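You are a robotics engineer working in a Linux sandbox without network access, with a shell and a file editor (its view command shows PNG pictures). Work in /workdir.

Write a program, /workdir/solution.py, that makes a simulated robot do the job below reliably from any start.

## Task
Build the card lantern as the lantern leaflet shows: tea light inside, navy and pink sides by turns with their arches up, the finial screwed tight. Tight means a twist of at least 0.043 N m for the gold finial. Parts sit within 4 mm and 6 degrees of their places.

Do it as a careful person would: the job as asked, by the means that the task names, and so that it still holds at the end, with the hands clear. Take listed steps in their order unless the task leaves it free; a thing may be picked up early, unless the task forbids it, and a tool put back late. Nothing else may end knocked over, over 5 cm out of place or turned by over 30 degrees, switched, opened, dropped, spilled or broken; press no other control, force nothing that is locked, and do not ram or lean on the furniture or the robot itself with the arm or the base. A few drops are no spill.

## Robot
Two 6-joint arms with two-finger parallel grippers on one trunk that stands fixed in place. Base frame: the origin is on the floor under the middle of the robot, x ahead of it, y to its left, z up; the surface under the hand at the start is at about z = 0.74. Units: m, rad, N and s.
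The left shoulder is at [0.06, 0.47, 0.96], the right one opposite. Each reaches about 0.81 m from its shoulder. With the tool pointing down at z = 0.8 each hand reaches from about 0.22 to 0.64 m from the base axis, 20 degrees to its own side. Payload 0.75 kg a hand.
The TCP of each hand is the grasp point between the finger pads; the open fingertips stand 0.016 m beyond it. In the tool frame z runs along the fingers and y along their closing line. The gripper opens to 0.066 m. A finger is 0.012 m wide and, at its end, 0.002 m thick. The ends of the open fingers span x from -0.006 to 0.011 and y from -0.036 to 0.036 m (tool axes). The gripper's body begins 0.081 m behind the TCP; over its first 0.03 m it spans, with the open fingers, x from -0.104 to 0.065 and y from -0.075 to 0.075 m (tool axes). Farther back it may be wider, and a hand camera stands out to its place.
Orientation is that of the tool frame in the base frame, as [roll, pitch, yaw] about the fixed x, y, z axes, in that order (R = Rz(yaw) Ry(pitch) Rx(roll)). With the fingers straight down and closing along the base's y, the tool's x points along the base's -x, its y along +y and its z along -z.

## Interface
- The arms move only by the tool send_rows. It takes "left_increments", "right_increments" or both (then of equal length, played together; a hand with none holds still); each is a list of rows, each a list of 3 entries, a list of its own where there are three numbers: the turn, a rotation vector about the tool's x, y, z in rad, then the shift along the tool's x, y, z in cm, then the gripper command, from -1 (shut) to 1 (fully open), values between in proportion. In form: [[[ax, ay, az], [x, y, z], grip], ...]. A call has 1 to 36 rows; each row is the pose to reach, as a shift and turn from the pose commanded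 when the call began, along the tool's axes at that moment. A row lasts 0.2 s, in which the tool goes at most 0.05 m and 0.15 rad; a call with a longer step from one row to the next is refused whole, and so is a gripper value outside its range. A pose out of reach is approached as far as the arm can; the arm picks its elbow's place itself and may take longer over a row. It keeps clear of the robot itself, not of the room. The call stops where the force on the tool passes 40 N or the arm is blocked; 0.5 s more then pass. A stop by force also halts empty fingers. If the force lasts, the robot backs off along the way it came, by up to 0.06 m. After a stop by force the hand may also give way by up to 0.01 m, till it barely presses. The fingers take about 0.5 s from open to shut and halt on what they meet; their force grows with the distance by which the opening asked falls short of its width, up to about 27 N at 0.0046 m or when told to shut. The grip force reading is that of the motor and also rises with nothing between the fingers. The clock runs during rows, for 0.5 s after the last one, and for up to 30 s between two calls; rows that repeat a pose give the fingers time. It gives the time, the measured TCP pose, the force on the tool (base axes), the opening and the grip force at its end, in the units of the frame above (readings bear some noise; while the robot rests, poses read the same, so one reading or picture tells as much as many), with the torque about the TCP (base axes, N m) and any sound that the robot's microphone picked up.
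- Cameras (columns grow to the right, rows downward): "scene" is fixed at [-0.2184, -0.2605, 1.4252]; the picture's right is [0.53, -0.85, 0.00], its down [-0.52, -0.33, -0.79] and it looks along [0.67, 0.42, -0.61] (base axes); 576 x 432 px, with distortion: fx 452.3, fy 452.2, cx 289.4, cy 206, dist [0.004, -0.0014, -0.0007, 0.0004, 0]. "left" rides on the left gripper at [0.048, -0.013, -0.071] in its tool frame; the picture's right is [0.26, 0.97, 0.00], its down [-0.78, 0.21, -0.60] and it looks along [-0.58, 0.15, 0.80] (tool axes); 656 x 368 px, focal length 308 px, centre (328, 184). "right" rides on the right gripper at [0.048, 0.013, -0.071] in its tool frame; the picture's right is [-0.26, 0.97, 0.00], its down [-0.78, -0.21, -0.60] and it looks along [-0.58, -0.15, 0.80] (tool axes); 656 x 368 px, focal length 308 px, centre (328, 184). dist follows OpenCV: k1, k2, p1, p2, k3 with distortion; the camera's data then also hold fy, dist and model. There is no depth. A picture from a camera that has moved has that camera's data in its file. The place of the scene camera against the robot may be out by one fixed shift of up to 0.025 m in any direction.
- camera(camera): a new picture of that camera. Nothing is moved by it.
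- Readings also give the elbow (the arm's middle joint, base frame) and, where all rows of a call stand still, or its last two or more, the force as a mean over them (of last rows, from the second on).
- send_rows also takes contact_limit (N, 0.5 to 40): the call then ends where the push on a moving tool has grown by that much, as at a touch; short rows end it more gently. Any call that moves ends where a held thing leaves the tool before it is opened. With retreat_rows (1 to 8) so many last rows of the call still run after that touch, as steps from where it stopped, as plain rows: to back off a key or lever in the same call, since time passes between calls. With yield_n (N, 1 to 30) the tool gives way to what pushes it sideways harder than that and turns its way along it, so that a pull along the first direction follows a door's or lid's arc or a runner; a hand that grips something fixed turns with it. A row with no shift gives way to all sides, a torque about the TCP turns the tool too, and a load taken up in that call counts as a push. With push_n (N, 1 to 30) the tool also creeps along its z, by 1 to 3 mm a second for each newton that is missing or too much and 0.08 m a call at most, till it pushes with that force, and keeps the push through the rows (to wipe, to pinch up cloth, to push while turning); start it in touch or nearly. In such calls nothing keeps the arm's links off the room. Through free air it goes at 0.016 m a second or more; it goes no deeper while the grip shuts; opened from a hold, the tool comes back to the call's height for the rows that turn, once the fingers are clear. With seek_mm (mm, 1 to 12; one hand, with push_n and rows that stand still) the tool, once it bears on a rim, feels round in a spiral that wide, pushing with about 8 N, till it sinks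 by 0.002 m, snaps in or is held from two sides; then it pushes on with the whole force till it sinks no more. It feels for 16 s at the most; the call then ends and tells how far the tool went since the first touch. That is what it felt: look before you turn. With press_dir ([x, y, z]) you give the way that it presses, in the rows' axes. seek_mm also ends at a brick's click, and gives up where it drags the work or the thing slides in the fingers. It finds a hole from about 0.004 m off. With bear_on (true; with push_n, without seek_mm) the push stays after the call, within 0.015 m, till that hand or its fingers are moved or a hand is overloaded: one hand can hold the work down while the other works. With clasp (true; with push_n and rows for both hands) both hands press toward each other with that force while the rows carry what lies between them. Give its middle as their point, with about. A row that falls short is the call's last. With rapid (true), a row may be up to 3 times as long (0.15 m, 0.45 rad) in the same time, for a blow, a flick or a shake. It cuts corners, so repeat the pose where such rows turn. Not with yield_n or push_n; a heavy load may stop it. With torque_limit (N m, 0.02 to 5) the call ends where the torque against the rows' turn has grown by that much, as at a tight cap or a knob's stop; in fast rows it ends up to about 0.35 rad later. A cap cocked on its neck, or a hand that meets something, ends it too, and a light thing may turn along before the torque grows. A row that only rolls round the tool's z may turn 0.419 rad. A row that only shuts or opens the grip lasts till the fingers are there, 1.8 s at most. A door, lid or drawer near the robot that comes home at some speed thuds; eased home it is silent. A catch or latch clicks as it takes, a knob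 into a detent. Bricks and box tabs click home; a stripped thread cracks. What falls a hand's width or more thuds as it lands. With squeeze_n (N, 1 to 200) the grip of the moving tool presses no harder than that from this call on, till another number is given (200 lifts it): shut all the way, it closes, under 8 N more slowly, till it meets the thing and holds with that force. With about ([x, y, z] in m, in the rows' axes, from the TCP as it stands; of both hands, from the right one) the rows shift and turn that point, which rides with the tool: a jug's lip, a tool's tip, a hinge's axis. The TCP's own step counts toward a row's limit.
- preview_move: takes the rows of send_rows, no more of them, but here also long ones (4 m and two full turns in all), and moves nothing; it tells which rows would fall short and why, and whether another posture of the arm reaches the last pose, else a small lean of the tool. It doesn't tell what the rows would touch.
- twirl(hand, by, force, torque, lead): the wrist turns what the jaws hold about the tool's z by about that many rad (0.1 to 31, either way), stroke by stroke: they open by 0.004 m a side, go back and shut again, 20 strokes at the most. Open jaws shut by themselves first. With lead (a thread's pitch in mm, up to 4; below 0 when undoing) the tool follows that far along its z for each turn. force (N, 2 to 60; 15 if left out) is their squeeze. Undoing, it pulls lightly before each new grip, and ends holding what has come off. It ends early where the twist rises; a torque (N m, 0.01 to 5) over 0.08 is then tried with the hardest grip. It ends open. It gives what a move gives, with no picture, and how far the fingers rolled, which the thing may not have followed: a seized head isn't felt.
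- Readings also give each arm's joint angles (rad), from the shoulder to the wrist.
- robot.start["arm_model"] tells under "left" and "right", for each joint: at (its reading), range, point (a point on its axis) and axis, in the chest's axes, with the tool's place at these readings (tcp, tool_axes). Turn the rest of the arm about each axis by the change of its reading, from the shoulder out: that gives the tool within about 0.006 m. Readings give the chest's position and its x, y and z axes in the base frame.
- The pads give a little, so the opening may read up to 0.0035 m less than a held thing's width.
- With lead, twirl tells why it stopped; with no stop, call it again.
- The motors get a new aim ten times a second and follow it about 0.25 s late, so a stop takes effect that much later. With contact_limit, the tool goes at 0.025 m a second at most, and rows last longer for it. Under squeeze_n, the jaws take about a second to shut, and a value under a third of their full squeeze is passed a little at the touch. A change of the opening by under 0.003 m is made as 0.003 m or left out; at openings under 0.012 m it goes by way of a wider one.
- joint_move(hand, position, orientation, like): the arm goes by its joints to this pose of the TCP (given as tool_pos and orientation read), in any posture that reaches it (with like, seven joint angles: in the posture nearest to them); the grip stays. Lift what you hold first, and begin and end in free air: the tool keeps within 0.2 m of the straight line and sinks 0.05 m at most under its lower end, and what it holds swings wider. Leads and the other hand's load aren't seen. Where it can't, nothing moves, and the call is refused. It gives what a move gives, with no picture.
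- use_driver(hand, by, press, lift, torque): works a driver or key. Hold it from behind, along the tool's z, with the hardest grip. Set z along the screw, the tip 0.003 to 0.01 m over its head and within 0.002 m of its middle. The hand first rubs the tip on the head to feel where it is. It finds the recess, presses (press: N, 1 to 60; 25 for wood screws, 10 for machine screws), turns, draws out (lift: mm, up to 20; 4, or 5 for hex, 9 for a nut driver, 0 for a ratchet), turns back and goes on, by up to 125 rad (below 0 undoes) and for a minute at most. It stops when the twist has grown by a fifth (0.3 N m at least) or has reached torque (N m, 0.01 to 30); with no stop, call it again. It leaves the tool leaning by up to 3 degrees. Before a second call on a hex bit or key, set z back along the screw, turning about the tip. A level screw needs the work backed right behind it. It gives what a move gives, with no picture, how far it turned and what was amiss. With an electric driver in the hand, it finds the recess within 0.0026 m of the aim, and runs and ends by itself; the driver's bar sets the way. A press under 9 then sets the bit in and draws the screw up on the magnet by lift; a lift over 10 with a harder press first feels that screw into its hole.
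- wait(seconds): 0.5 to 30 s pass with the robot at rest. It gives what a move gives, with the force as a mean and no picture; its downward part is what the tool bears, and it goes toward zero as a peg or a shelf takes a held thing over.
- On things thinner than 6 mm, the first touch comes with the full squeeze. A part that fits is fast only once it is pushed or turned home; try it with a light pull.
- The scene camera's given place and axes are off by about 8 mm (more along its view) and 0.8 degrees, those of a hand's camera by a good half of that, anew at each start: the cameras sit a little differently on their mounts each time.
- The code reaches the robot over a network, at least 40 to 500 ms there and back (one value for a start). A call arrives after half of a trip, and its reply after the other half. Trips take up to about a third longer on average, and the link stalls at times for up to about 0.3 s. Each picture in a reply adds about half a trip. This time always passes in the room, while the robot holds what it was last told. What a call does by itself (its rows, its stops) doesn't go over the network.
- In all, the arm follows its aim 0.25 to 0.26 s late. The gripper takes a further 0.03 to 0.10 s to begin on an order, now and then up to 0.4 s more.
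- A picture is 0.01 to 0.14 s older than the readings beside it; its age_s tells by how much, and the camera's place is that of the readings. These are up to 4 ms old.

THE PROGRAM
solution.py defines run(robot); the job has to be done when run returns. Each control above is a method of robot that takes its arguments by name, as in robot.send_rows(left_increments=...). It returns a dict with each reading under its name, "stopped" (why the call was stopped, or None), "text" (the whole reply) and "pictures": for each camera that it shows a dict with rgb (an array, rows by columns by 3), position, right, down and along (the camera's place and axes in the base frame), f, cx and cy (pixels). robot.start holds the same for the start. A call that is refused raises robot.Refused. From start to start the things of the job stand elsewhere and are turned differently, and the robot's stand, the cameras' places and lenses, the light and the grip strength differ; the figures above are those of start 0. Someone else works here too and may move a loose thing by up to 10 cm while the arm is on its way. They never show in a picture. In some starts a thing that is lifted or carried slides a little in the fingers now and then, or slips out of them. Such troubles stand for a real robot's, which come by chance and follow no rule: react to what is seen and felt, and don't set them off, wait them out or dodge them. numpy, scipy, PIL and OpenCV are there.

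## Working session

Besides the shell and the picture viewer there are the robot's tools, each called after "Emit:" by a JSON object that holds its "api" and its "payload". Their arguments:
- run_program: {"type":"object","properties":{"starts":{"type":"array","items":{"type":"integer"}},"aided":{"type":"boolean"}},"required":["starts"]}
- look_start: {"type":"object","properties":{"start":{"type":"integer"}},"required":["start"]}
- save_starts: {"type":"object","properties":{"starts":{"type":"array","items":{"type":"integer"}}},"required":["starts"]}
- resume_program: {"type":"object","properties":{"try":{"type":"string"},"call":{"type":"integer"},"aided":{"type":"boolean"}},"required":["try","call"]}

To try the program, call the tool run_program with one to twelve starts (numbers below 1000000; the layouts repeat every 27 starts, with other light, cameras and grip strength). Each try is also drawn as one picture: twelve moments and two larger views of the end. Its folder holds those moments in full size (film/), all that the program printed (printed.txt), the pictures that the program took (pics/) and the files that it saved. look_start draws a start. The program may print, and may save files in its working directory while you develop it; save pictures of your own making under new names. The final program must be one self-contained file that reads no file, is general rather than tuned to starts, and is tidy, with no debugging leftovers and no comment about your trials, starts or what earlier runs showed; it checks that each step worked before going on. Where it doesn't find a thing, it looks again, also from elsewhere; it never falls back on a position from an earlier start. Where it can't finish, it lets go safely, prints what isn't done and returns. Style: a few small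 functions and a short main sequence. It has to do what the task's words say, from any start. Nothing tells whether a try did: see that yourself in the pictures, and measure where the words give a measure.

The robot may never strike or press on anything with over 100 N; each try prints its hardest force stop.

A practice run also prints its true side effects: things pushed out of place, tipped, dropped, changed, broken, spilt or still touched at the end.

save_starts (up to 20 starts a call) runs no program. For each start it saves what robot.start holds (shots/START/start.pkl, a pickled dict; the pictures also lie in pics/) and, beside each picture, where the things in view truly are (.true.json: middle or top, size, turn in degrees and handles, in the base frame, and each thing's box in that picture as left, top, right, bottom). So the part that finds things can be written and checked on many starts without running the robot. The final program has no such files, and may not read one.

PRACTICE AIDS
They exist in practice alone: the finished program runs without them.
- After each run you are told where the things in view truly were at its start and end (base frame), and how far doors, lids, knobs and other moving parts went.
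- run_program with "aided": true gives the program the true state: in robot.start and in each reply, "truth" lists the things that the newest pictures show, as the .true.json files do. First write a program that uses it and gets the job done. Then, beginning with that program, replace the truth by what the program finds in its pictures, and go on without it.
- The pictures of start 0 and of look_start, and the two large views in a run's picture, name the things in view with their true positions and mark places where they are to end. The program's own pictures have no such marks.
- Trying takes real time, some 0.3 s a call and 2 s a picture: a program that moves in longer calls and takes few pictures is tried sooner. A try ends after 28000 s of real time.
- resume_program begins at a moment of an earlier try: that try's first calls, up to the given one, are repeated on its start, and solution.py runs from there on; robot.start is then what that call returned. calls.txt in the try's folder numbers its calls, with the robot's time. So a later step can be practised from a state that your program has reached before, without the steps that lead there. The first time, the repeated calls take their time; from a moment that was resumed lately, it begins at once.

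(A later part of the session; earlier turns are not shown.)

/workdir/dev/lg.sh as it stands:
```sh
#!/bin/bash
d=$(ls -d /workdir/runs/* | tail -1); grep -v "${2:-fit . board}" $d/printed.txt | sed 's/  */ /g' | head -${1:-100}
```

Emit:
{"api": "run_program", "payload": {"starts": [1,2,3,9,13,17]}}

```text
start 1: the program ran to its end; ended at 426 s after 177 calls; force stops 0; side effects: none; picture: runs/039_start1/film.png
truly, at the start (base frame, m): grooved post middle [0.518, 0.121, 0.81], turned -60.0 degrees; grooved post middle [0.518, 0.173, 0.81], turned -60.0 degrees; grooved post middle [0.518, 0.225, 0.81], turned -60.0 degrees; grooved post middle [0.576, 0.121, 0.81], turned -60.0 degrees; grooved post middle [0.576, 0.173, 0.81], turned -60.0 degrees; grooved post middle [0.576, 0.225, 0.81], turned -60.0 degrees; navy star side middle [0.514, -0.17, 0.8], turned -90.0 degrees; pink flower side middle [0.514, -0.246, 0.8], turned -90.0 degrees; navy star side middle [0.514, -0.322, 0.8], turned -90.0 degrees; pink flower side middle [0.58, -0.17, 0.8], turned -90.0 degrees; navy star side middle [0.58, -0.246, 0.8], turned -90.0 degrees; pink flower side middle [0.58, -0.322, 0.8], turned -90.0 degrees; battery tea light middle [0.365, 0.002, 0.768], turned -90.0 degrees; crown ring middle [0.385, 0.165, 0.762], turned -90.0 degrees; lantern roof middle [0.366, -0.254, 0.78], turned -112.0 degrees; gold finial middle [0.37, -0.064, 0.761], turned -109.0 degrees
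truly, at the end (base frame, m): grooved post middle [0.518, 0.121, 0.81], turned -60.0 degrees; grooved post middle [0.518, 0.173, 0.81], turned -60.0 degrees; grooved post middle [0.518, 0.225, 0.81], turned -60.0 degrees; grooved post middle [0.576, 0.121, 0.81], turned -60.0 degrees; grooved post middle [0.576, 0.173, 0.81], turned -60.0 degrees; grooved post middle [0.576, 0.225, 0.81], turned -60.0 degrees; navy star side middle [0.514, -0.17, 0.8], turned -90.0 degrees; pink flower side middle [0.514, -0.246, 0.8], turned -90.0 degrees; navy star side middle [0.514, -0.322, 0.8], turned -90.0 degrees; pink flower side middle [0.58, -0.17, 0.8], turned -90.0 degrees; navy star side middle [0.58, -0.246, 0.8], turned -90.0 degrees; pink flower side middle [0.58, -0.322, 0.8], turned -90.0 degrees; battery tea light middle [0.501, -0.04, 0.781], turned -101.0 degrees; crown ring middle [0.385, 0.165, 0.762], turned -90.0 degrees; lantern roof middle [0.366, -0.254, 0.78], turned -112.0 degrees; gold finial middle [0.37, -0.064, 0.761], turned -109.0 degrees
07 -0.04]
[145 351s]  spot post 0.84 [119 -54   0]
[145 351s]   fit r post 0.17 m2 [ 5.15  2.8  -0.1 ][ 0.04 -0.05  4.17]
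[145 351s]   fit r post 0.40 m8 [-14.24 -19.65  -0.06][ 0.04  0.02 -9.69]
[147 357s]  spot post 0.80 [ 35 250   0]
[149 361s]  spot post 0.60 [123 166   0]
[151 366s]  spot post 0.98 [91 34  0]
[153 369s]  spot post 1.04 [ 91 138   0]
Once more, since the post is nowhere to be seen.
[154 369s]   fit r plinth 0.97 m2 [-0.24 -0.05 -0.3 ][-0.02  0.04  0.01]
[154 369s]  spot post 0.86 [107 -58   0]
[154 369s]   fit r post 0.35 m15 [ -7.36 -17.07  -0.03][-0.05 -0.03 -7.39]
[154 369s]   fit r post 0.40 m19 [-26.85 -25.62  -0.03][-0.07 -0.04 -9.74]
[157 374s]   fit r plinth 0.95 m5 [-0.88 -0.7  -0.92][-0.15  0.04  0.08]
[157 374s]  spot post 0.84 [ -13 -178    0]
[157 374s]   fit r post 0.39 m10 [  5.61 -12.05   0.01][ -0.05   0.03 -28.47]
[157 374s]   fit r post 0.42 m12 [24.32 -9.91 -0.07][  0.07   0.02 -26.78]
[159 378s]   fit r plinth 0.95 m4 [ 0.89 -0.41 -0.19][ 0.02 -0.05 -0.13]
[159 378s]  spot post 0.56 [  -1 -170    0]
[161 382s]   fit r plinth 0.92 m2 [-0.82 -0.18 -0.24][-0.07  0.07  0.07]
[161 382s]  spot post 0.90 [-69 286   0]
[161 382s]   fit r post 0.17 m1 [-4.57 -0.01  0.01][-0.    0.02 -1.53]
[161 382s]   fit r post 0.14 m3 [-13.42  -0.16  -0.01][ 0.   -0.03 -4.29]
[163 387s]   fit r plinth 0.95 m4 [-0.57 -0.12 -0.57][-0.15 -0.03  0.16]
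[163 387s]  spot post 0.94 [ 91 -46   0]
[163 387s]   fit r post 0.38 m11 [  9.19 -10.92  -0.31][ 0.1   0.08 -1.33]
[163 387s]   fit r post 0.33 m4 [  8.53 -15.43  -0.03][-0.    0.01  3.83]
[165 395s]   fit r plinth 0.95 m0 [ 0.17 -0.09 -0.31][ 0.  0. -0.]
[165 395s]  spot post 0.72 [107 -90   0]
[165 395s]   fit r post 0.29 m1 [ 4.94 -0.63  0.01][ 0.03 -0.02  3.55]
[165 395s]   fit r post 0.35 m19 [-26.7  -18.65  -0.12][-0.08 -0.04 36.63]
[167 401s]   fit r plinth 0.98 m1 [0.15 0.41 0.44][ 0.05 -0.02  0.01]
[167 401s]  spot post 0.79 [  27 -174    0]
[167 401s]   fit r post 0.34 m5 [ -1.96 -10.45  -0.05][ 0.04 -0.06 -7.81]
[167 401s]   fit r post 0.48 m5 [ 7.3  -9.96  0.13][  0.02   0.06 -29.13]
[169 407s]  spot post 0.80 [ 39 254   0]
[171 411s]  spot post 0.60 [ 95 170   0]
[173 416s]  spot post 0.96 [91 54  0]
[175 420s]  spot post 1.03 [ 87 138   0]
Once more, since the post is nowhere to be seen.
Stopped, since the post could not be set. Not done: post, post, post, post, post, post, navy side, navy side, navy side, pink side, pink side, pink side, crown ring, roof, finial.
[177 426s] END

start 2: the program ran to its end; ended at 805 s after 307 calls; force stops 0; side effects: none; picture: runs/039_start2/film.png
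truly, at the start (base frame, m): grooved post middle [0.518, 0.172, 0.81], turned -60.0 degrees; grooved post middle [0.518, 0.224, 0.81], turned -60.0 degrees; grooved post middle [0.518, 0.276, 0.81], turned -60.0 degrees; grooved post middle [0.576, 0.172, 0.81], turned -60.0 degrees; grooved post middle [0.576, 0.224, 0.81], turned -60.0 degrees; grooved post middle [0.576, 0.276, 0.81], turned -60.0 degrees; navy star side middle [0.514, -0.12, 0.8], turned -90.0 degrees; pink flower side middle [0.514, -0.196, 0.8], turned -90.0 degrees; navy star side middle [0.514, -0.272, 0.8], turned -90.0 degrees; pink flower side middle [0.58, -0.12, 0.8], turned -90.0 degrees; navy star side middle [0.58, -0.196, 0.8], turned -90.0 degrees; pink flower side middle [0.58, -0.272, 0.8], turned -90.0 degrees; battery tea light middle [0.391, 0.067, 0.768], turned 13.0 degrees; crown ring middle [0.385, 0.215, 0.762], turned -90.0 degrees; lantern roof middle [0.319, -0.245, 0.78], turned 58.0 degrees; gold finial middle [0.415, -0.04, 0.761], turned 77.0 degrees
truly, at the end (base frame, m): grooved post middle [0.554, -0.012, 0.814], turned -152.0 degrees; grooved post middle [0.464, -0.009, 0.814], turned -152.0 degrees; grooved post middle [0.507, -0.036, 0.814], turned -91.0 degrees; grooved post middle [0.464, 0.044, 0.814], turned -91.0 degrees; navy star side middle [0.514, -0.12, 0.8], turned -90.0 degrees; pink flower side middle [0.514, -0.196, 0.8], turned -90.0 degrees; navy star side middle [0.514, -0.272, 0.8], turned -90.0 degrees; pink flower side middle [0.58, -0.12, 0.8], turned -90.0 degrees; navy star side middle [0.58, -0.196, 0.8], turned -90.0 degrees; pink flower side middle [0.58, -0.272, 0.8], turned -90.0 degrees; crown ring middle [0.385, 0.215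, 0.762], turned -90.0 degrees; lantern roof middle [0.319, -0.245, 0.78], turned 58.0 degrees; gold finial middle [0.415, -0.04, 0.761], turned 77.0 degrees; lantern project board middle [0.457, 0.01, 0.754], turned -90.0 degrees
5 -0.16][ 0.07 -0.    0.  ]
[251 652s]  spot navy side 0.23 [  75 -122    0]
[253 656s]   fit l plinth 0.86 m6 [ 0.85  0.95 -0.53][ 0.12  0.   -0.  ]
[253 656s]  spot navy side 0.21 [-9 98  0]
[255 665s]   fit l plinth 0.93 m1 [-0.3  -0.09  0.07][-0.06  0.03  0.11]
[255 665s]  spot navy side 0.28 [   7 -126    0]
[257 672s]  spot navy side 0.24 [-93 -58   0]
Once more, since the navy side is nowhere to be seen.
[258 672s]   fit r plinth 0.77 m2 [-1.05 -0.3  -1.17][-0.05  0.08  0.07]
[258 672s]  spot navy side 0.27 [-105  -86    0]
[261 676s]  spot navy side 0.27 [   7 -134    0]
[263 682s]  spot navy side 0.28 [  11 -206    0]
[265 686s]  spot navy side 0.28 [-113  -10    0]
[267 690s]  spot navy side 0.28 [   3 -134    0]
[269 699s]  spot navy side 0.27 [ -45 -130    0]
[271 706s]  spot navy side 0.27 [-105  -86    0]
[273 711s]   fit l plinth 0.89 m1 [0.02 0.24 0.25][-0.   -0.06  0.01]
[273 711s]  spot navy side 0.20 [-49  26   0]
[275 715s]   fit l plinth 0.77 m2 [-0.26 -0.13 -0.11][0.02 0.07 0.09]
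[275 715s]  spot navy side 0.27 [  75 -122    0]
[277 720s]   fit l plinth 0.85 m18 [ 0.79  1.75 -0.89][ 0.29 -0.05 -0.06]
[277 720s]  spot navy side 0.22 [-89 -50   0]
[279 729s]   fit l plinth 0.91 m1 [-0.21 -0.34  0.03][-0.05  0.    0.06]
[279 729s]  spot navy side 0.28 [   7 -126    0]
[281 735s]  spot navy side 0.24 [-93 -58   0]
Once more, since the navy side is nowhere to be seen.
[282 735s]  spot navy side 0.28 [  11 -130    0]
[285 740s]  spot navy side 0.27 [   7 -134    0]
[287 745s]  spot navy side 0.30 [  15 -206    0]
[289 749s]  spot navy side 0.28 [-117  -10    0]
[291 753s]  spot navy side 0.27 [   3 -134    0]
[293 762s]  spot navy side 0.27 [ -45 -130    0]
[295 769s]  spot navy side 0.28 [-101  -86    0]
[297 774s]   fit l plinth 0.89 m0 [-0.22 -0.11 -0.13][-0.02 -0.01 -0.05]
[297 774s]  spot navy side 0.20 [ -85 -214    0]
[299 778s]   fit l plinth 0.78 m2 [-0.68 -0.2   0.01][ 0.04  0.05 -0.12]
[299 778s]  spot navy side 0.23 [  75 -122    0]
[301 783s]   fit l plinth 0.87 m6 [ 0.75  0.74 -0.2 ][ 0.16 -0.05 -0.04]
[301 783s]  spot navy side 0.21 [-17  94   0]
[303 792s]   fit l plinth 0.91 m3 [-0.11 -0.25  0.4 ][-0.01  0.    0.14]
[303 792s]  spot navy side 0.30 [   7 -126    0]
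[305 798s]  spot navy side 0.24 [-93 -58   0]
Once more, since the navy side is nowhere to be seen.
Stopped, since the navy side could not be set. Not done: navy side, navy side, navy side, pink side, pink side, pink side, crown ring, roof, finial.
[307 805s] END

start 3: the program ran to its end; ended at 1215 s after 573 calls; force stops 0; side effects: none; picture: runs/039_start3/film.png
truly, at the start (base frame, m): grooved post middle [0.518, 0.171, 0.81], turned -60.0 degrees; grooved post middle [0.518, 0.223, 0.81], turned -60.0 degrees; grooved post middle [0.518, 0.275, 0.81], turned -60.0 degrees; grooved post middle [0.576, 0.171, 0.81], turned -60.0 degrees; grooved post middle [0.576, 0.223, 0.81], turned -60.0 degrees; grooved post middle [0.576, 0.275, 0.81], turned -60.0 degrees; navy star side middle [0.514, -0.12, 0.8], turned -90.0 degrees; pink flower side middle [0.514, -0.196, 0.8], turned -90.0 degrees; navy star side middle [0.514, -0.272, 0.8], turned -90.0 degrees; pink flower side middle [0.58, -0.12, 0.8], turned -90.0 degrees; navy star side middle [0.58, -0.196, 0.8], turned -90.0 degrees; pink flower side middle [0.58, -0.272, 0.8], turned -90.0 degrees; battery tea light middle [0.365, 0.052, 0.768], turned -90.0 degrees; crown ring middle [0.385, 0.215, 0.762], turned -90.0 degrees; lantern roof middle [0.325, -0.18, 0.78], turned 115.0 degrees; gold finial middle [0.41, -0.054, 0.761], turned -142.0 degrees
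truly, at the end (base frame, m): grooved post middle [0.511, 0.059, 0.814], turned -155.0 degrees; grooved post middle [0.463, 0.037, 0.814], turned -95.0 degrees; grooved post middle [0.457, -0.016, 0.814], turned -35.0 degrees; navy star side middle [0.461, 0.01, 0.818], turned -95.0 degrees; pink flower side middle [0.486, 0.047, 0.818], turned -155.0 degrees; crown ring middle [0.506, 0.006, 0.871], turned -35.0 degrees; lantern roof middle [0.506, 0.006, 0.899], turned 142.0 degrees; gold finial middle [0.506, 0.006, 0.932], turned -51.0 degrees
[-0.01 -0.02 -0.03]
[549 1180s]   fit l roof 0.70 m1 [-1.51 -0.88  0.04][-0.06  0.01  0.01]
[549 1180s]   fit l finial 0.63 m0 [-0.   -0.03 -0.15][ 0.02  0.01 -0.01]
[549 1180s]  screw True 0.33 [-0.17 -0.01  0.33][  0.56  -0.65 -66.48] -6.5
[552 1183s]   fit l board 0.86 m1 [-0.32  0.36 -0.02][0.02 0.04 0.05]
[552 1183s]   fit l roof 0.78 m2 [-1.69 -0.96  0.17][-0.02 -0.09  0.26]
[552 1183s]   fit l finial 0.63 m1 [ 0.02  0.08 -0.12][ 0.02 -0.03  0.03]
[552 1183s]  screw True 0.28 [-0.97  0.74  0.28][  0.52  -0.79 -66.17] -6.2
[554 1185s]   fit l roof 0.79 m1 [-1.53 -0.87  0.  ][-0.07 -0.04 -0.06]
[554 1185s]   fit l finial 0.69 m1 [-0.02  0.05 -0.06][-0.   -0.06  0.05]
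[554 1185s]  screw True 0.25 [-1.5   1.17  0.18][  0.47  -0.74 -66.23] -6.2
[556 1187s]   fit l roof 0.80 m1 [-0.98 -0.23  0.06][-0.08  0.03  0.18]
[556 1187s]   fit l finial 0.61 m1 [-0.02 -0.   -0.04][-0.   -0.05  0.02]
[556 1187s]  screw True 0.23 [-1.4   1.37  0.19][  0.5   -0.68 -66.01] -6.0
[558 1189s]   fit l roof 0.76 m0 [-0.3  -0.19  0.12][-0.1   0.05 -0.59]
[558 1189s]   fit l finial 0.55 m1 [-0.06  0.01  0.01][-0.06 -0.04  0.09]
[558 1189s]  screw True 0.22 [-1.36  1.2   0.23][  0.43  -0.61 -66.54] -6.5
[560 1191s]   fit l roof 0.74 m2 [1.08 1.27 0.07][-0.04  0.14 -1.4 ]
[560 1191s]   fit l finial 0.51 m1 [ 0.01  0.05 -0.07][-0.04 -0.08  0.07]
[560 1191s]  screw True 0.20 [0.28 0.52 0.16][  0.5   -0.61 -67.78] -7.8
[562 1194s]   fit l roof 0.79 m2 [0.54 1.08 0.32][-0.    0.2  -1.91]
[562 1194s]   fit l finial 0.48 m1 [-0.01  0.03 -0.04][-0.05 -0.07  0.05]
[562 1194s]  screw True 0.20 [0.64 0.52 0.31][  0.62  -0.55 -69.45] -9.4
[564 1195s]   fit l roof 0.80 m1 [-0.05  0.52  0.14][-0.05  0.26 -0.78]
[564 1195s]   fit l finial 0.53 m3 [ 0.12  0.04 -0.17][-0.04 -0.09  0.07]
[564 1195s]  screw True 0.16 [0.67 0.63 0.13][  0.53  -0.54 -69.83] -9.8
[566 1197s]   fit l roof 0.74 m0 [-0.76  0.02  0.06][-0.01  0.15 -0.15]
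[566 1197s]   fit l finial 0.52 m2 [ 0.06  0.01 -0.13][-0.02 -0.08  0.01]
[566 1197s]  screw True 0.14 [0.17 1.24 0.08][  0.51  -0.63 -69.82] -9.8
[569 1202s]   fit l board 0.97 m0 [-0.06  0.03 -0.01][0.   0.01 0.01]
[569 1202s]   fit l roof 0.71 m1 [ 0.3  -0.22  0.14][-0.08  0.06  1.77]
[569 1202s]   fit l finial 0.68 m0 [-0.   -0.11  0.06][ 0.01  0.02 -0.03]
[569 1202s]  screw True 0.13 [-0.11  0.01  0.13][  0.49  -0.59 -68.05] -8.0
[571 1206s] CHECKPOINT finial wall 1902 cpu 109 {'send_rows': 1683, 'joint_move': 1, 'camera': 110}
The lantern is built.
[573 1215s] END

start 9: the program ran to its end; ended at 655 s after 293 calls; force stops 0; side effects: none; picture: runs/039_start9/film.png
truly, at the start (base frame, m): grooved post middle [0.518, 0.221, 0.81], turned -60.0 degrees; grooved post middle [0.518, 0.273, 0.81], turned -60.0 degrees; grooved post middle [0.518, 0.325, 0.81], turned -60.0 degrees; grooved post middle [0.576, 0.221, 0.81], turned -60.0 degrees; grooved post middle [0.576, 0.273, 0.81], turned -60.0 degrees; grooved post middle [0.576, 0.325, 0.81], turned -60.0 degrees; navy star side middle [0.514, -0.07, 0.8], turned -90.0 degrees; pink flower side middle [0.514, -0.146, 0.8], turned -90.0 degrees; navy star side middle [0.514, -0.222, 0.8], turned -90.0 degrees; pink flower side middle [0.58, -0.07, 0.8], turned -90.0 degrees; navy star side middle [0.58, -0.146, 0.8], turned -90.0 degrees; pink flower side middle [0.58, -0.222, 0.8], turned -90.0 degrees; battery tea light middle [0.395, 0.1, 0.768], turned -53.0 degrees; crown ring middle [0.385, 0.265, 0.762], turned -90.0 degrees; lantern roof middle [0.385, -0.145, 0.78], turned -90.0 degrees; gold finial middle [0.389, 0.042, 0.761], turned 35.0 degrees
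truly, at the end (base frame, m): grooved post middle [0.505, 0.041, 0.814], turned 173.0 degrees; grooved post middle [0.453, 0.049, 0.814], turned -127.0 degrees; grooved post middle [0.536, 0.084, 0.814], turned -127.0 degrees; grooved post middle [0.516, 0.13, 0.814], turned 173.0 degrees; grooved post middle [0.464, 0.138, 0.814], turned -126.0 degrees; grooved post middle [0.431, 0.097, 0.814], turned -67.0 degrees; navy star side middle [0.336, -0.028, 0.751], turned 90.0 degrees; pink flower side middle [0.513, -0.146, 0.8], turned -90.0 degrees; navy star side middle [0.478, 0.045, 0.818], turned 172.0 degrees; pink flower side middle [0.579, -0.07, 0.8], turned -90.0 degrees; navy star side middle [0.579, -0.146, 0.8], turned -90.0 degrees; pink flower side middle [0.579, -0.222, 0.8], turned -90.0 degrees; battery tea light middle [0.483, 0.089, 0.781], turned -134.0 degrees; crown ring middle [0.385, 0.265, 0.762], turned -90.0 degrees; lantern roof middle [0.385, -0.145, 0.78], turned -90.0 degrees; gold finial middle [0.389, 0.042, 0.761], turned 35.0 degrees
3.39][-21.75  -1.13   3.52]
[278 615s]   fit l post 0.35 m24 [ 0.07 -0.29  0.02][ 5.12  7.23 -0.32]
[278 615s]   fit l post 0.44 m1 [ 0.07 -0.21 -0.02][-0.05 -0.08  0.75]
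Once more, since the navy side is not seen in the fingers.
[278 615s] CHECKPOINT held wall 691 cpu 81 {'send_rows': 558, 'joint_move': 1, 'camera': 49}
[279 617s] station left [-0.75  0.06  1.95 -0.16  0.51  0.19] 1.4967319584438268
[281 619s]   fit l board 0.75 m1 [0.17 0.14 0.1 ][ 0.02 -0.03  0.01]
[281 619s]   fit l plinth 0.46 m3 [-0.37 -1.16  0.17][-0.04 -0.   -0.24]
[281 619s]   fit l plinth 0.42 m6 [ 10.1  -13.9    0.01][-0.01  0.   -0.2 ]
[281 619s]   fit l navy side 0.37 m8 [ -1.26 -37.7  -10.81][-25.63   0.28  -2.73]
[281 619s]   fit l navy side 0.38 m25 [  9.39 -49.08 -35.28][-24.12  -3.86   1.45]
[281 619s]   fit l post 0.35 m21 [ 0.61 -0.97 -0.11][4.35 6.76 1.09]
[281 619s]   fit l post 0.48 m9 [ 1.93 -0.9   0.28][ 1.75  3.5  -1.19]
[281 619s] station left [-0.96  0.1   1.9   0.41  0.6  -0.75] 1.517747394040195
[283 624s]   fit l board 0.95 m0 [-0.16  0.02 -0.13][-0.    0.03  0.01]
[283 624s]   fit l plinth 0.34 m11 [ 1.06  2.09 -0.5 ][0.05 0.02 0.06]
[283 624s]   fit l plinth 0.48 m2 [ 6.62  4.03 -0.33][ 0.02  0.   -0.54]
[283 624s]   fit l navy side 0.40 m11 [  2.89 -31.8  -13.99][-8.96 -1.11  0.45]
[283 624s]   fit l navy side 0.40 m8 [  3.37 -31.89 -14.23][-8.92 -1.36  0.41]
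[283 624s]   fit l post 0.36 m7 [ 1.53 -1.15 -0.09][1.34 2.06 1.29]
[283 624s]   fit l post 0.44 m3 [ 0.27 -0.53 -0.04][ 2.85  1.55 -0.03]
[283 624s] station left [-0.75  0.06  1.95 -0.16  0.51  0.19] 1.658875299157577
[285 628s]   fit l board 0.84 m0 [ 0.13 -0.    0.09][ 0.01 -0.02 -0.01]
[285 628s]   fit l plinth 0.42 m10 [-2.77 -1.    0.29][-0.03  0.   -0.79]
[285 628s]   fit l plinth 0.43 m4 [  7.39 -11.47   0.29][-0.06 -0.03  1.06]
[285 628s]   fit l navy side 0.37 m19 [  1.86 -46.11 -29.26][-22.9   -0.82   4.72]
[285 628s]   fit l navy side 0.49 m60 [  8.66 -36.39 -40.53][-0.25 -3.14  5.8 ]
[285 628s]   fit l post 0.35 m31 [ 0.2  -2.55 -0.38][5.64 7.19 0.76]
[285 628s]   fit l post 0.46 m3 [-0.44 -0.5  -0.32][1.56 0.84 1.53]
Once more, since the navy side is not seen in the fingers.
Stopped, since the navy side could not be set. Not done: navy side, navy side, pink side, pink side, pink side, crown ring, roof, finial.
[287 638s]  feed [ 1.05 -0.2  16.47 -0.12 -0.54  0.12]
[288 639s]  feed [ 1.   -0.51  7.11 -0.12 -0.24  0.03]
[289 641s]  feed [ 1.85 -0.86 -2.43 -0.03 -0.33  0.09]
[293 655s] END

start 13: the program ran to its end; ended at 1085 s after 435 calls; force stops 0; side effects: none; picture: runs/039_start13/film.png
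truly, at the start (base frame, m): grooved post middle [0.518, 0.071, 0.81], turned -60.0 degrees; grooved post middle [0.518, 0.123, 0.81], turned -60.0 degrees; grooved post middle [0.518, 0.175, 0.81], turned -60.0 degrees; grooved post middle [0.576, 0.071, 0.81], turned -60.0 degrees; grooved post middle [0.576, 0.123, 0.81], turned -60.0 degrees; grooved post middle [0.576, 0.175, 0.81], turned -60.0 degrees; navy star side middle [0.514, -0.22, 0.8], turned -90.0 degrees; pink flower side middle [0.514, -0.296, 0.8], turned -90.0 degrees; navy star side middle [0.514, -0.372, 0.8], turned -90.0 degrees; pink flower side middle [0.58, -0.22, 0.8], turned -90.0 degrees; navy star side middle [0.58, -0.296, 0.8], turned -90.0 degrees; pink flower side middle [0.58, -0.372, 0.8], turned -90.0 degrees; battery tea light middle [0.365, -0.048, 0.768], turned -90.0 degrees; crown ring middle [0.385, 0.115, 0.762], turned -90.0 degrees; lantern roof middle [0.332, -0.297, 0.78], turned 145.0 degrees; gold finial middle [0.371, -0.154, 0.761], turned 8.0 degrees
truly, at the end (base frame, m): grooved post middle [0.502, -0.139, 0.814], turned -91.0 degrees; grooved post middle [0.548, -0.062, 0.814], turned -91.0 degrees; grooved post middle [0.549, -0.115, 0.814], turned -151.0 degrees; grooved post middle [0.458, -0.061, 0.814], turned -90.0 degrees; grooved post middle [0.502, -0.037, 0.814], turned -30.0 degrees; grooved post middle [0.456, -0.114, 0.814], turned -31.0 degrees; navy star side middle [0.458, -0.088, 0.818], turned -91.0 degrees; pink flower side middle [0.481, -0.05, 0.818], turned -151.0 degrees; navy star side middle [0.525, -0.128, 0.818], turned -150.0 degrees; pink flower side middle [0.548, -0.089, 0.818], turned -90.0 degrees; navy star side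 middle [0.526, -0.051, 0.818], turned -30.0 degrees; pink flower side middle [0.48, -0.127, 0.818], turned 149.0 degrees; crown ring middle [0.385, 0.115, 0.762], turned -90.0 degrees; lantern roof middle [0.331, -0.297, 0.78], turned 145.0 degrees; gold finial middle [0.371, -0.154, 0.761], turned 8.0 degrees; lantern plinth middle [0.503, -0.089, 0.759], turned -91.0 degrees
4s]   fit r plinth 0.75 m1 [-0.06  0.29 -0.32][ 0.01 -0.    0.05]
[401 994s]   fit r plinth 0.75 m0 [-0.07  0.31 -0.33][-0.    0.01  0.07]
[401 994s]  spot pink side 0.28 [-105   -6    0]
[403 1001s]   fit r plinth 0.83 m1 [-0.17  0.52  0.11][ 0.03 -0.08  0.07]
[403 1001s]  spot pink side 0.27 [-97  26   0]
[405 1009s]   fit r plinth 0.96 m1 [-0.54  0.38 -0.14][0.03 0.08 0.05]
[405 1009s]  spot pink side 0.27 [ -41 -134    0]
[407 1015s]   fit r plinth 0.80 m2 [ 0.53 -0.94 -0.26][-0.08 -0.03 -0.08]
[407 1015s]  spot pink side 0.25 [-97 -82   0]
[409 1020s]   fit l plinth 0.78 m1 [-0.    0.05 -0.15][0.08 0.08 0.01]
[409 1020s]  spot pink side 0.30 [-97   6   0]
[411 1026s]   fit l plinth 0.95 m1 [-0.05 -0.09 -0.05][ 0.05 -0.09 -0.06]
[411 1026s]  spot pink side 0.33 [-133  -66    0]
[413 1029s]   fit l plinth 0.99 m2 [ 0.75 -0.19  0.89][-0.06 -0.11  0.03]
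[413 1029s]  spot pink side 0.27 [-93  90   0]
Once more, since the pink side is nowhere to be seen.
[414 1029s]   fit r plinth 0.75 m0 [ 0.05 -0.04 -0.11][-0.01  0.02  0.  ]
[414 1029s]   fit r plinth 0.41 m13 [-10.92   4.78  -0.02][-0.01 -0.   19.32]
[414 1029s]  spot pink side 0.25 [-97 -82   0]
[417 1034s]   fit r plinth 0.80 m1 [ 0.26 -0.48 -0.35][-0.06  0.   -0.06]
[417 1034s]  spot pink side 0.25 [-65 -54   0]
[419 1038s]   fit r plinth 0.83 m1 [-0.17  0.04  0.29][-0.01 -0.03  0.07]
[419 1038s]  spot pink side 0.27 [-85  70   0]
[421 1042s]   fit r plinth 0.72 m1 [-0.15  0.31  0.08][ 0.04  0.03 -0.06]
[421 1042s]   fit r plinth 0.72 m0 [-0.12  0.31  0.1 ][ 0.03 -0.01 -0.12]
[421 1042s]  spot pink side 0.28 [-101   -6    0]
[423 1049s]   fit r plinth 0.80 m3 [-0.31 -0.18  0.04][-0.08 -0.12  0.1 ]
[423 1049s]  spot pink side 0.27 [-97  22   0]
[425 1057s]   fit r plinth 0.94 m1 [-0.44  0.21 -0.13][-0.01  0.07  0.08]
[425 1057s]  spot pink side 0.27 [ -41 -138    0]
[427 1062s]   fit r plinth 0.72 m1 [ 0.11 -0.77 -0.52][-0.07  0.01 -0.06]
[427 1062s]   fit r plinth 0.44 m7 [-8.18  2.51 -0.07][ 0.    0.02 14.54]
[427 1062s]  spot pink side 0.25 [-93 -82   0]
[429 1068s]   fit l plinth 0.79 m1 [ 0.06  0.29 -0.07][0.07 0.   0.1 ]
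[429 1068s]  spot pink side 0.30 [-97   6   0]
[431 1074s]   fit l plinth 0.97 m1 [ 0.5   0.24 -0.3 ][ 0.03 -0.05  0.07]
[431 1074s]  spot pink side 0.33 [-133  -62    0]
[433 1077s]  spot pink side 0.27 [-89  90   0]
Once more, since the pink side is nowhere to be seen.
Stopped, since the pink side could not be set. Not done: pink side, crown ring, roof, finial.
[435 1085s] END

start 17: the program ran to its end; ended at 600 s after 248 calls; force stops 0; side effects: none; picture: runs/039_start17/film.png
truly, at the start (base frame, m): grooved post middle [0.518, 0.271, 0.81], turned -60.0 degrees; grooved post middle [0.518, 0.323, 0.81], turned -60.0 degrees; grooved post middle [0.518, 0.375, 0.81], turned -60.0 degrees; grooved post middle [0.576, 0.271, 0.81], turned -60.0 degrees; grooved post middle [0.576, 0.323, 0.81], turned -60.0 degrees; grooved post middle [0.576, 0.375, 0.81], turned -60.0 degrees; navy star side middle [0.514, -0.02, 0.8], turned -90.0 degrees; pink flower side middle [0.514, -0.096, 0.8], turned -90.0 degrees; navy star side middle [0.514, -0.172, 0.8], turned -90.0 degrees; pink flower side middle [0.58, -0.02, 0.8], turned -90.0 degrees; navy star side middle [0.58, -0.096, 0.8], turned -90.0 degrees; pink flower side middle [0.58, -0.172, 0.8], turned -90.0 degrees; battery tea light middle [0.365, 0.152, 0.768], turned -90.0 degrees; crown ring middle [0.385, 0.315, 0.762], turned -90.0 degrees; lantern roof middle [0.35, -0.138, 0.78], turned -163.0 degrees; lantern project board middle [0.457, 0.11, 0.754], turned -90.0 degrees
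truly, at the end (base frame, m): grooved post middle [0.488, 0.089, 0.814], turned 168.0 degrees; grooved post middle [0.437, 0.102, 0.814], turned -133.0 degrees; grooved post middle [0.523, 0.129, 0.814], turned -133.0 degrees; grooved post middle [0.422, 0.15, 0.814], turned 167.0 degrees; grooved post middle [0.508, 0.177, 0.814], turned 167.0 degrees; grooved post middle [0.457, 0.189, 0.814], turned -132.0 degrees; navy star side middle [0.366, -0.022, 0.756], turned 3.0 degrees; pink flower side middle [0.513, -0.096, 0.8], turned -90.0 degrees; navy star side middle [0.461, 0.095, 0.818], turned 167.0 degrees; pink flower side middle [0.579, -0.02, 0.8], turned -90.0 degrees; navy star side middle [0.579, -0.096, 0.8], turned -90.0 degrees; pink flower side middle [0.579, -0.172, 0.8], turned -90.0 degrees; battery tea light middle [0.472, 0.139, 0.781], turned -171.0 degrees; crown ring middle [0.385, 0.315, 0.762], turned -90.0 degrees; lantern roof middle [0.35, -0.138, 0.78], turned -163.0 degrees; gold finial middle [0.398, 0.057, 0.761], turned 21.0 degrees
 [  2.81 -46.43 -33.92][-27.58  -1.32   3.1 ]
[233 561s]   fit l post 0.32 m20 [ 2.18 -1.12  0.04][3.3  6.06 1.99]
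[233 561s]   fit l post 0.41 m9 [2.32 0.66 0.3 ][2.23 1.52 1.58]
Once more, since the navy side is not seen in the fingers.
[233 561s] CHECKPOINT held wall 590 cpu 72 {'send_rows': 472, 'joint_move': 1, 'camera': 44}
[234 562s] station left [-0.65 -0.03  2.06 -0.24  0.54  0.42] 1.4091947145100907
[236 565s]   fit l board 0.62 m1 [0.15 0.14 0.09][ 0.02 -0.02  0.  ]
[236 565s]   fit l plinth 0.38 m7 [-2.8   0.56  0.16][ 0.    0.   -0.48]
[236 565s]   fit l plinth 0.36 m1 [ 4.36 -5.8   0.18][-0.    0.02 -0.39]
[236 565s]   fit l navy side 0.39 m21 [  7.7  -49.   -32.12][-29.77  -3.43  -0.92]
[236 565s]   fit l navy side 0.39 m26 [  7.18 -44.07 -41.3 ][-22.57  -2.9    0.73]
[236 565s]   fit l post 0.32 m23 [ 2.33 -1.82 -0.31][2.3  7.05 0.53]
[236 565s]   fit l post 0.40 m13 [ 2.73 -0.08 -0.11][2.31 0.43 3.5 ]
[236 565s] station left [-0.53  0.24  1.83 -0.62  0.69  1.13] 1.4350903965687969
[238 570s]   fit l board 0.65 m0 [ 0.04  0.01 -0.03][ 0.   -0.    0.01]
[238 570s]   fit l plinth 0.43 m7 [-1.35 -1.89  0.28][-0.05 -0.01  1.28]
[238 570s]   fit l plinth 0.51 m2 [-0.72 -4.5  -0.12][-0.01  0.01  6.62]
[238 570s]   fit l navy side 0.37 m38 [  3.11   4.71 -40.06][-0.84 -1.47  0.17]
[238 570s]   fit l navy side 0.37 m41 [ -6.63  10.68 -50.04][0.88 2.69 1.  ]
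[238 570s]   fit l post 0.35 m21 [1.13 0.96 0.59][0.47 7.58 0.08]
[238 570s]   fit l post 0.36 m11 [ 0.58 -0.21 -0.15][-0.72  5.72 -0.74]
[238 570s] station left [-0.65 -0.03  2.06 -0.24  0.54  0.42] 1.5338481715097785
[240 576s]   fit l board 0.88 m0 [ 0.03 -0.17  0.06][-0.01 -0.01 -0.02]
[240 576s]   fit l plinth 0.37 m6 [-1.22 -1.93 -0.19][0.05 0.07 0.25]
[240 576s]   fit l plinth 0.44 m4 [ 1.96 -9.86 -0.57][ 0.09  0.04 -5.6 ]
[240 576s]   fit l navy side 0.39 m27 [ 11.67 -51.26 -35.54][-29.04  -5.36   0.92]
[240 576s]   fit l navy side 0.42 m16 [  2.52 -47.88 -36.04][-27.64  -1.06   2.82]
[240 576s]   fit l post 0.32 m35 [ 1.49 -1.33 -0.22][7.64 6.83 0.75]
[240 576s]   fit l post 0.38 m14 [2.79 0.18 0.02][3.59 1.81 2.44]
Once more, since the navy side is not seen in the fingers.
Stopped, since the navy side could not be set. Not done: navy side, navy side, pink side, pink side, pink side, crown ring, roof, finial.
[242 584s]  feed [-1.22 -1.98 17.56 -0.29  0.25  0.11]
[243 586s]  feed [-2.21 -1.55  8.59 -0.28  0.46  0.35]
[244 588s]  feed [-1.71 -1.05 -0.06 -0.17  0.37  0.37]
[248 600s] END
```

```bash
cd /workdir; for s in 1 2 3 9 13 17; do echo == $s; grep -E "PLAN|Once|VERIFY|reply|CHECKPOINT [^h]|Stopped" runs/039_start$s/printed.txt | sed 's/  */ /g; s/wall.*//' | cut -c1-170 | uniq | awk '!/CHECKPOINT/' | head -70; done | head -230
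```

```text
== 1
[24 66s] PLAN 2.6 tea light right [-2. 0. 27.] az 57 tilt 20 -> right [-2. 0. 27.] az 40 tilt 20
[39 98s] VERIFY tea light True [ 0.34 0.31 -0.49 -0.23 0.04 0. ] [0.11 0.32 0. ][-0. -0.01 -0.07]
[39 98s] PLAN 2.2 post left [-2. -5. 50.] az -90 tilt 50 -> left [-2. -5. 50.] az -60 tilt 50
Once more, since the post is nowhere to be seen.
Stopped, since the post could not be set. Not done: post, post, post, post, post, post, navy side, navy side, navy side, pink side, pink side, pink side, crown ring, roof
== 2
[28 84s] PLAN 2.6 tea light left [-2. 0. 27.] az -78 tilt 20 -> left [-2. 0. 27.] az -40 tilt 20
[43 118s] VERIFY tea light True [ 0.11 0.14 0.03 -0.11 -0.1 0. ] [-0.05 -0.09 -0. ][ 0. -0. -0.08]
[43 118s] PLAN 0.4 post left [-2. -3. 43.] az 31 tilt 35 -> left [-2. -3. 43.] az -60 tilt 35
[61 159s] VERIFY post True [ 0.1 0.02 -0.22 -0.05 0.08 0.59] [ 5.82 2.99 -0. ][ 0. -0. -0.29]
[61 159s] PLAN 2.2 post left [-1. 3. 43.] az -29 tilt 28 -> left [-1. 3. 43.] az -60 tilt 28
[78 205s] VERIFY post True [ 0.05 0. -0.12 0.31 0.08 0.42] [ 3.72 1.67 -0.01][-0. -0. -0.69]
[78 205s] PLAN 1.1 post left [-1. 5. 41.] az -29 tilt 58 -> left [-1. 5. 41.] az -60 tilt 58
[99 258s] VERIFY post True [-0.04 0. -0.22 -0.38 -0.13 0.24] [ 3.67 1.23 -0.01][-0. -0. -0.71]
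[99 258s] PLAN 0.4 post left [-2. -3. 43.] az 31 tilt 28 -> left [-2. -3. 43.] az -60 tilt 28
[120 308s] VERIFY post True [-0. 0. -0. 0.17 -0.06 0.42] [ 4.82 2.07 -0.01][-0. -0. -1.1]
[120 308s] PLAN 0.4 post left [-2. -5. 41.] az 30 tilt 58 -> left [-2. -5. 41.] az -60 tilt 58
[139 355s] VERIFY post True [-0.06 -0.01 1.06 0.31 0. -0.03] [ 5.86 3.64 -0.01][-0. -0. -1.43]
[139 355s] PLAN 0.2 post left [-2. -4. 42.] az 31 tilt 42 -> left [-2. -4. 42.] az -0 tilt 42
[157 399s] VERIFY post True [-0.09 -0.01 -0.59 0.7 -0.03 1.43] [ 6.21 4.55 -0.01][-0. -0. -2.02]
[157 399s] PLAN 0.9 navy side right [-0. 2. 97.] az 89 tilt 40 -> right [-0. 2. 97.] az 30 tilt 40
Once more, since the navy side is nowhere to be seen.
Stopped, since the navy side could not be set. Not done: navy side, navy side, navy side, pink side, pink side, pink side, crown ring, roof, finial.
== 3
[28 78s] PLAN 2.6 tea light left [-2. 0. 27.] az -73 tilt 20 -> left [-2. 0. 27.] az -40 tilt 20
[45 109s] VERIFY tea light True [ 0.07 -0.38 0.14 0.11 -0.09 -0. ] [ 0.34 -0.13 0.01][ 0. -0.01 0. ]
[45 109s] PLAN 0.4 post left [-2. -4. 42.] az 30 tilt 42 -> left [-2. -4. 42.] az -60 tilt 42
[65 148s] VERIFY post True [ 0.02 0.01 0.13 -0.49 -0.15 0.42] [1.51 0.63 0.01][ 0. -0.01 -0.06]
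[65 148s] PLAN 2.4 post left [-1. 3. 43.] az -30 tilt 28 -> left [-1. 3. 43.] az -60 tilt 28
[84 192s] VERIFY post True [ 0.01 0.01 -0.15 -0.06 -0.08 0.41] [ 1.24 -2.17 0. ][ 0. -0. -0.33]
[84 192s] PLAN 0.6 post left [-1. 5. 41.] az -30 tilt 58 -> left [-1. 5. 41.] az -60 tilt 58
[106 234s] VERIFY post True [ 0.05 0.01 -0.31 0.07 0.08 0.26] [ 2.37 -3.74 0. ][-0. -0.01 -1.7 ]
[106 234s] PLAN 0.4 post left [-1. 5. 41.] az -30 tilt 58 -> left [-1. 5. 41.] az -0 tilt 58
[128 284s] VERIFY post True [ 0.06 0.02 -0.09 0.03 0.05 -0.05] [ 0.19 -5.32 0. ][-0.01 -0. -1.82]
[128 284s] PLAN 0.5 post left [-2. -5. 41.] az 30 tilt 58 -> left [-2. -5. 41.] az -60 tilt 58
[149 327s] VERIFY post True [ 0.12 0. -0.09 0.12 0.07 0.48] [ 0.99 -3.09 0. ][-0.01 -0. -2.37]
[149 327s] PLAN 0.2 post left [-2. -4. 42.] az 30 tilt 42 -> left [-2. -4. 42.] az -0 tilt 42
[167 366s] VERIFY post True [ 0.12 0.02 -0.02 -0.06 0.01 0.79] [ 3.01 -2.1 0.01][-0.01 -0. -2.82]
[167 366s] PLAN 0.9 navy side right [-0. 2. 97.] az 88 tilt 40 -> right [-0. 2. 97.] az 30 tilt 40
[189 419s] VERIFY navy side True [ 0.13 -0.27 0.3 0.16 -0.43 0.76] [ 3.3 -1.79 0.01][-0.01 -0.01 -2.8 ]
[189 419s] PLAN 0.9 navy side right [-0. 2. 97.] az 88 tilt 40 -> right [-0. 2. 97.] az 90 tilt 40
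[213 475s] VERIFY navy side True [ 0.04 -0.01 -2.34 0.27 0.85 0.23] [ 3.19 -2.05 0.01][-0.01 -0.01 -2.49]
[213 475s] PLAN 4.8 navy side right [ -0. -20. 96.] az 89 tilt 50 -> left [ -0. -19. 97.] az -30 tilt 40
Once more, since the navy side does not go into its grooves.
[264 603s] VERIFY navy side True [-0.02 -0.27 0.1 0.15 0.12 0.12] [ 3.57 -2.22 0.03][-0. -0.01 -2.89]
[264 603s] PLAN 1.6 pink side right [-0. 1. 95.] az 89 tilt 60 -> right [-0. 1. 95.] az 90 tilt 60
[289 663s] VERIFY pink side True [-0. -0.13 -0.25 -0.06 -0.08 0.4 ] [ 2.91 -2.61 0.03][-0. -0.01 -3.49]
[289 663s] PLAN 1.1 pink side right [-0. 1. 96.] az 89 tilt 50 -> right [-0. 1. 96.] az 30 tilt 50
[310 716s] VERIFY pink side True [ 0.09 0.11 0.33 -0.02 -0.49 -0.03] [ 2.83 -2.74 0.04][-0. -0.01 -3.45]
[310 716s] PLAN 4.6 pink side right [ -0. -20. 96.] az 89 tilt 50 -> left [ -0. -19. 97.] az -30 tilt 40
[348 799s] VERIFY pink side True [-0.06 0.27 0.64 -0.08 0.33 -0.01] [ 3.23 -2.8 0.04][-0. -0. -3.57]
[348 799s] PLAN 1.0 crown ring left [44. 5. 15.] az -90 tilt 30 -> left [44. 5. 15.] az -30 tilt 30
[372 847s] VERIFY crown ring True [ 0.13 0.49 -0.14 -0.05 -0.03 0.54] [ 2.96 -3.09 0.04][-0.01 -0. -3.55]
[372 847s] PLAN 0.9 roof right [-0. -4. 57.] az -5 tilt 30 -> right [-0. -4. 57.] az 30 tilt 30
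[395 900s] VERIFY roof True [ 0.39 -0.35 0.5 0. -0.02 0.26] [ 3.14 -2.9 0.04][-0.01 -0. -3.53]
[395 900s] PLAN 2.6 finial right [-4. 0. 21.] az 99 tilt 40 -> right [-4. 0. 21.] az 80 tilt 40
Once more, since the finial is not between the fingers.
[403 918s] PLAN 2.6 finial right [-4. 0. 21.] az 98 tilt 40 -> right [-4. 0. 21.] az 80 tilt 40
[410 924s] PLAN 2.6 finial left [-4. 0. 21.] az -98 tilt 40 -> left [-4. 0. 21.] az -60 tilt 40
== 9
[26 66s] PLAN 2.5 tea light left [-2. 0. 27.] az 1 tilt 20 -> left [-2. 0. 27.] az -40 tilt 20
[45 98s] VERIFY tea light True [-0.48 0.12 -0.16 0.01 -0.39 -0. ] [-0.12 0.86 0.01][ 0. -0. 0.04]
[45 98s] PLAN 0.3 post left [-2. -3. 43.] az 30 tilt 35 -> left [-2. -3. 43.] az -60 tilt 35
[63 135s] VERIFY post True [ 0.09 0.01 0. -0.65 -0.21 0.46] [0.32 2.66 0.01][ 0. -0.01 0.37]
[63 135s] PLAN 0.2 post left [-2. -4. 42.] az 30 tilt 42 -> left [-2. -4. 42.] az -0 tilt 42
[82 176s] VERIFY post True [ 0.16 0.02 2.91 0.3 0.08 -0.01] [1.51 2.7 0.02][ 0. -0.01 0.4 ]
[85 186s] VERIFY post True [-0.56 0.08 -0.12 -0.11 0.53 -0.24] [1.39 2.68 0.02][ 0. -0.01 0.37]
[85 186s] PLAN 0.4 post left [-1. 5. 41.] az -30 tilt 58 -> left [-1. 5. 41.] az -60 tilt 58
[105 231s] VERIFY post True [-0.13 0. -0.38 -0.36 -0.03 -0.74] [0. 1.73 0.02][ 0. -0.01 0.23]
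[105 231s] PLAN 0.4 post left [-2. -3. 43.] az -90 tilt 28 -> left [-2. -3. 43.] az -60 tilt 28
[129 281s] VERIFY post True [ 0.12 0.02 -0.09 0. 0.02 0.56] [2.95 4.54 0.02][ 0. -0.01 0.02]
[129 281s] PLAN 0.4 post left [-2. -3. 43.] az 30 tilt 28 -> left [-2. -3. 43.] az -60 tilt 28
[150 319s] VERIFY post True [ 0.16 0.02 -0.09 -0.08 0.01 0.33] [3.91 7.96 0.02][ 0. -0.01 0.24]
[150 319s] PLAN 0.1 post left [-2. -4. 42.] az 30 tilt 42 -> left [-2. -4. 42.] az -0 tilt 42
[167 355s] VERIFY post True [-0. -0. 3.02 0.12 -0.02 0.38] [5.08 8.18 0.02][-0. -0.01 -0.43]
[170 364s] VERIFY post True [ 0.5 -0.54 -0.21 -0.32 -0.23 0.32] [5.05 8.21 0.02][ 0. -0.01 -0.42]
[170 364s] PLAN 1.1 navy side right [-0. 1. 96.] az 89 tilt 50 -> right [-0. 1. 96.] az 30 tilt 50
[195 424s] VERIFY navy side True [ 0.21 -1.05 12.1 0.06 -0.78 0.05] [4.78 8.13 0.02][ 0. -0.01 -0.47]
[197 433s] VERIFY navy side True [ 0.96 -1.63 11.23 -0.22 0.09 -0.85] [4.78 8.14 0.02][ 0. -0.01 -0.49]
[199 440s] VERIFY navy side True [ 0.43 -1.46 11.48 -0.13 1.34 -0.98] [4.77 8.16 0.02][ 0. -0.01 -0.48]
Once more, since the navy side does not sit at its place.
[199 440s] PLAN 7.8 navy side right [-0. 2. 97.] az 30 tilt 40 -> right [-0. 2. 97.] az 30 tilt 40
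[222 488s] VERIFY navy side True [ 0.06 -0.21 -0.24 -0.02 -0.1 -0.38] [4.57 8.16 0.02][ 0. -0.01 -0.25]
[222 488s] PLAN 3.5 navy side right [ -0. -20. 96.] az 89 tilt 50 -> right [ -0. -20. 96.] az 90 tilt 50
Once more, since the navy side does not go into its grooves.
Once more, since the navy side is not seen in the fingers.
Stopped, since the navy side could not be set. Not done: navy side, navy side, pink side, pink side, pink side, crown ring, roof, finial.
== 13
[24 63s] PLAN 2.5 tea light right [-2. 0. 27.] az 29 tilt 20 -> right [-2. 0. 27.] az 40 tilt 20
Once more, since the tea light does not go into the recess.
[50 116s] VERIFY tea light True [ 0.92 0.08 -0.27 -0.49 0.37 0. ] [0.55 1.1 0.01][ 0.01 -0. -0.08]
[50 116s] PLAN 4.1 post left [ -2. -5. 104.] az -90 tilt 50 -> right [-2. 4. 42.] az -0 tilt 42
[82 198s] VERIFY post True [ 0.09 -0.01 0.1 0.28 0.02 0.12] [ 0.9 -0.21 0. ][ 0. -0. -0.77]
[82 198s] PLAN 0.8 post right [-2. -5. 41.] az 30 tilt 58 -> right [-2. -5. 41.] az -0 tilt 58
[100 239s] VERIFY post True [ 0.14 -0.01 -0.06 -0.01 0.02 0.71] [ 0.55 -0.06 0.01][ 0. -0. -0.72]
[100 239s] PLAN 2.0 post left [-1. 5. 41.] az -30 tilt 58 -> left [-1. 5. 41.] az -60 tilt 58
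[118 288s] VERIFY post True [-0.08 -0.01 -0.39 -0.07 0.02 0.1 ] [-0.53 -1.13 0.01][-0. -0. -0.97]
[118 288s] PLAN 0.7 post left [-2. -4. 42.] az -90 tilt 42 -> left [-2. -4. 42.] az -60 tilt 42
[137 339s] VERIFY post True [-0.11 -0.02 -0.08 0.04 -0.05 0.04] [ 2.33 -0.78 0. ][-0. -0. -0.67]
[137 339s] PLAN 0.6 post left [-2. -3. 43.] az -90 tilt 35 -> left [-2. -3. 43.] az -60 tilt 35
[155 382s] VERIFY post True [ 0.03 0.01 -0. -0.18 -0.01 -0.38] [2.38 2.31 0.01][-0. -0. -0.47]
[155 382s] PLAN 0.4 post left [-1. 3. 43.] az -30 tilt 35 -> left [-1. 3. 43.] az -60 tilt 35
[174 422s] VERIFY post True [ 0.07 0.02 -0.09 -0.11 -0.02 0.23] [1.22 1.2 0.01][-0. -0. -0.36]
[174 422s] PLAN 0.5 navy side right [-0. 4. 98.] az 87 tilt 20 -> right [-0. 4. 98.] az 30 tilt 20
[199 480s] VERIFY navy side True [ 0.03 -0.06 0.13 0.08 -0.42 0.41] [0.96 1.68 0.01][ 0. -0. -0.58]
[199 480s] PLAN 0.5 navy side right [-0. 4. 98.] az 87 tilt 20 -> right [-0. 4. 98.] az 90 tilt 20
[222 536s] VERIFY navy side True [ 0.17 0.17 -0.01 -0.21 -0.18 -0.07] [1. 1.68 0.01][-0. -0. -0.18]
[222 536s] PLAN 4.9 navy side right [ -0. -20. 96.] az 89 tilt 50 -> left [ -0. -20. 96.] az -30 tilt 50
[256 630s] VERIFY navy side True [-0.03 -0.39 -0.11 0.11 -0.21 -0.14] [1.01 1.53 0.02][-0. -0. -0.4]
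[256 630s] PLAN 1.2 pink side right [-0. 1. 96.] az 89 tilt 50 -> right [-0. 1. 96.] az 90 tilt 50
[280 686s] VERIFY pink side True [ 0.03 0.15 -0.13 0.05 0.22 -0.3 ] [0.55 1.59 0.02][-0. -0. -0.28]
[280 686s] PLAN 0.6 pink side right [-0. 4. 98.] az 87 tilt 20 -> right [-0. 4. 98.] az 30 tilt 20
[303 747s] VERIFY pink side True [ 0.05 -0.16 0.43 0.11 -0.17 -0.06] [0.7 1.63 0.02][-0.01 -0. -0.47]
[303 747s] PLAN 0.6 pink side right [-0. 4. 98.] az 87 tilt 20 -> right [-0. 4. 98.] az -30 tilt 20
[327 805s] VERIFY pink side False [0. 0. 0. 0. 0. 0.] [-0.46 1.34 0.02][-0. -0. -0.72]
[330 818s] VERIFY pink side True [ 8.22 -0.95 -3.62 0.8 0.62 2.68] [-0.21 1.3 0.02][-0. -0. -0.65]
[332 828s] VERIFY pink side False [ 8.24 -0.97 -3.61 0.8 0.62 2.66] [-0.12 1.31 0.02][-0. -0. -0.6]
Once more, since the pink side does not sit at its place.
Once more, since the pink side is nowhere to be seen.
Stopped, since the pink side could not be set. Not done: pink side, crown ring, roof, finial.
== 17
[24 59s] PLAN 2.5 tea light left [-2. 0. 27.] az 1 tilt 20 -> left [-2. 0. 27.] az -40 tilt 20
[40 93s] VERIFY tea light True [ 0.02 0.35 0.02 -0.34 -0.23 -0. ] [0.29 0.03 0.01][ 0. -0.01 0.06]
[40 93s] PLAN 0.3 post left [-2. -3. 43.] az 30 tilt 35 -> left [-2. -3. 43.] az -60 tilt 35
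[58 133s] VERIFY post True [ 0.09 0.01 -0.28 0.74 0.12 -0.78] [-0.1 1.68 0.01][ 0. -0.01 0.43]
[58 133s] PLAN 0.2 post left [-2. -4. 42.] az 30 tilt 42 -> left [-2. -4. 42.] az -0 tilt 42
[75 173s] VERIFY post True [ 0.05 0.01 -0.03 -0.28 0.02 0.23] [-0.05 2.25 0.01][ 0. -0.01 0.18]
[75 173s] PLAN 0.4 post left [-1. 5. 41.] az -30 tilt 58 -> left [-1. 5. 41.] az -60 tilt 58
[94 218s] VERIFY post True [-0. -0.01 -0.54 -0.15 0.01 0.48] [-1.71 0.9 0.01][ 0. -0.01 -0.31]
[94 218s] PLAN 0.4 post left [-2. -3. 43.] az 30 tilt 28 -> left [-2. -3. 43.] az -60 tilt 28
[115 265s] VERIFY post True [ 0.06 0.01 -0.08 -0.19 -0.02 0.83] [-0.36 2. 0.02][ 0. -0.01 -0.83]
[115 265s] PLAN 0.3 post left [-2. -4. 42.] az 30 tilt 42 -> left [-2. -4. 42.] az -60 tilt 42
[134 308s] VERIFY post True [ 0.1 0.03 0.42 -1.02 -0.1 -0.39] [-0.77 3.91 0.02][ 0. -0.01 -0.24]
[134 308s] PLAN 0.3 post left [-2. -3. 43.] az 30 tilt 35 -> left [-2. -3. 43.] az -0 tilt 35
[155 351s] VERIFY post True [ 0.17 0.01 -0.06 -0.3 -0.05 0.62] [-0.8 4.45 0.02][ 0. -0.01 -0.52]
[155 351s] PLAN 1.4 navy side right [-0. 1. 95.] az 89 tilt 60 -> right [-0. 1. 95.] az 30 tilt 60
[179 419s] VERIFY navy side True [ 0.16 -0.18 0.3 -0.25 -0.45 -0.7 ] [-1.06 4.66 0.02][ 0. -0.01 -0.64]
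[179 419s] PLAN 4.6 navy side right [ -0. -20. 96.] az 89 tilt 50 -> right [ -0. -20. 96.] az 90 tilt 50
Once more, since the navy side does not go into its grooves.
Once more, since the navy side is not seen in the fingers.
Stopped, since the navy side could not be set. Not done: navy side, navy side, pink side, pink side, pink side, crown ring, roof, finial.
```

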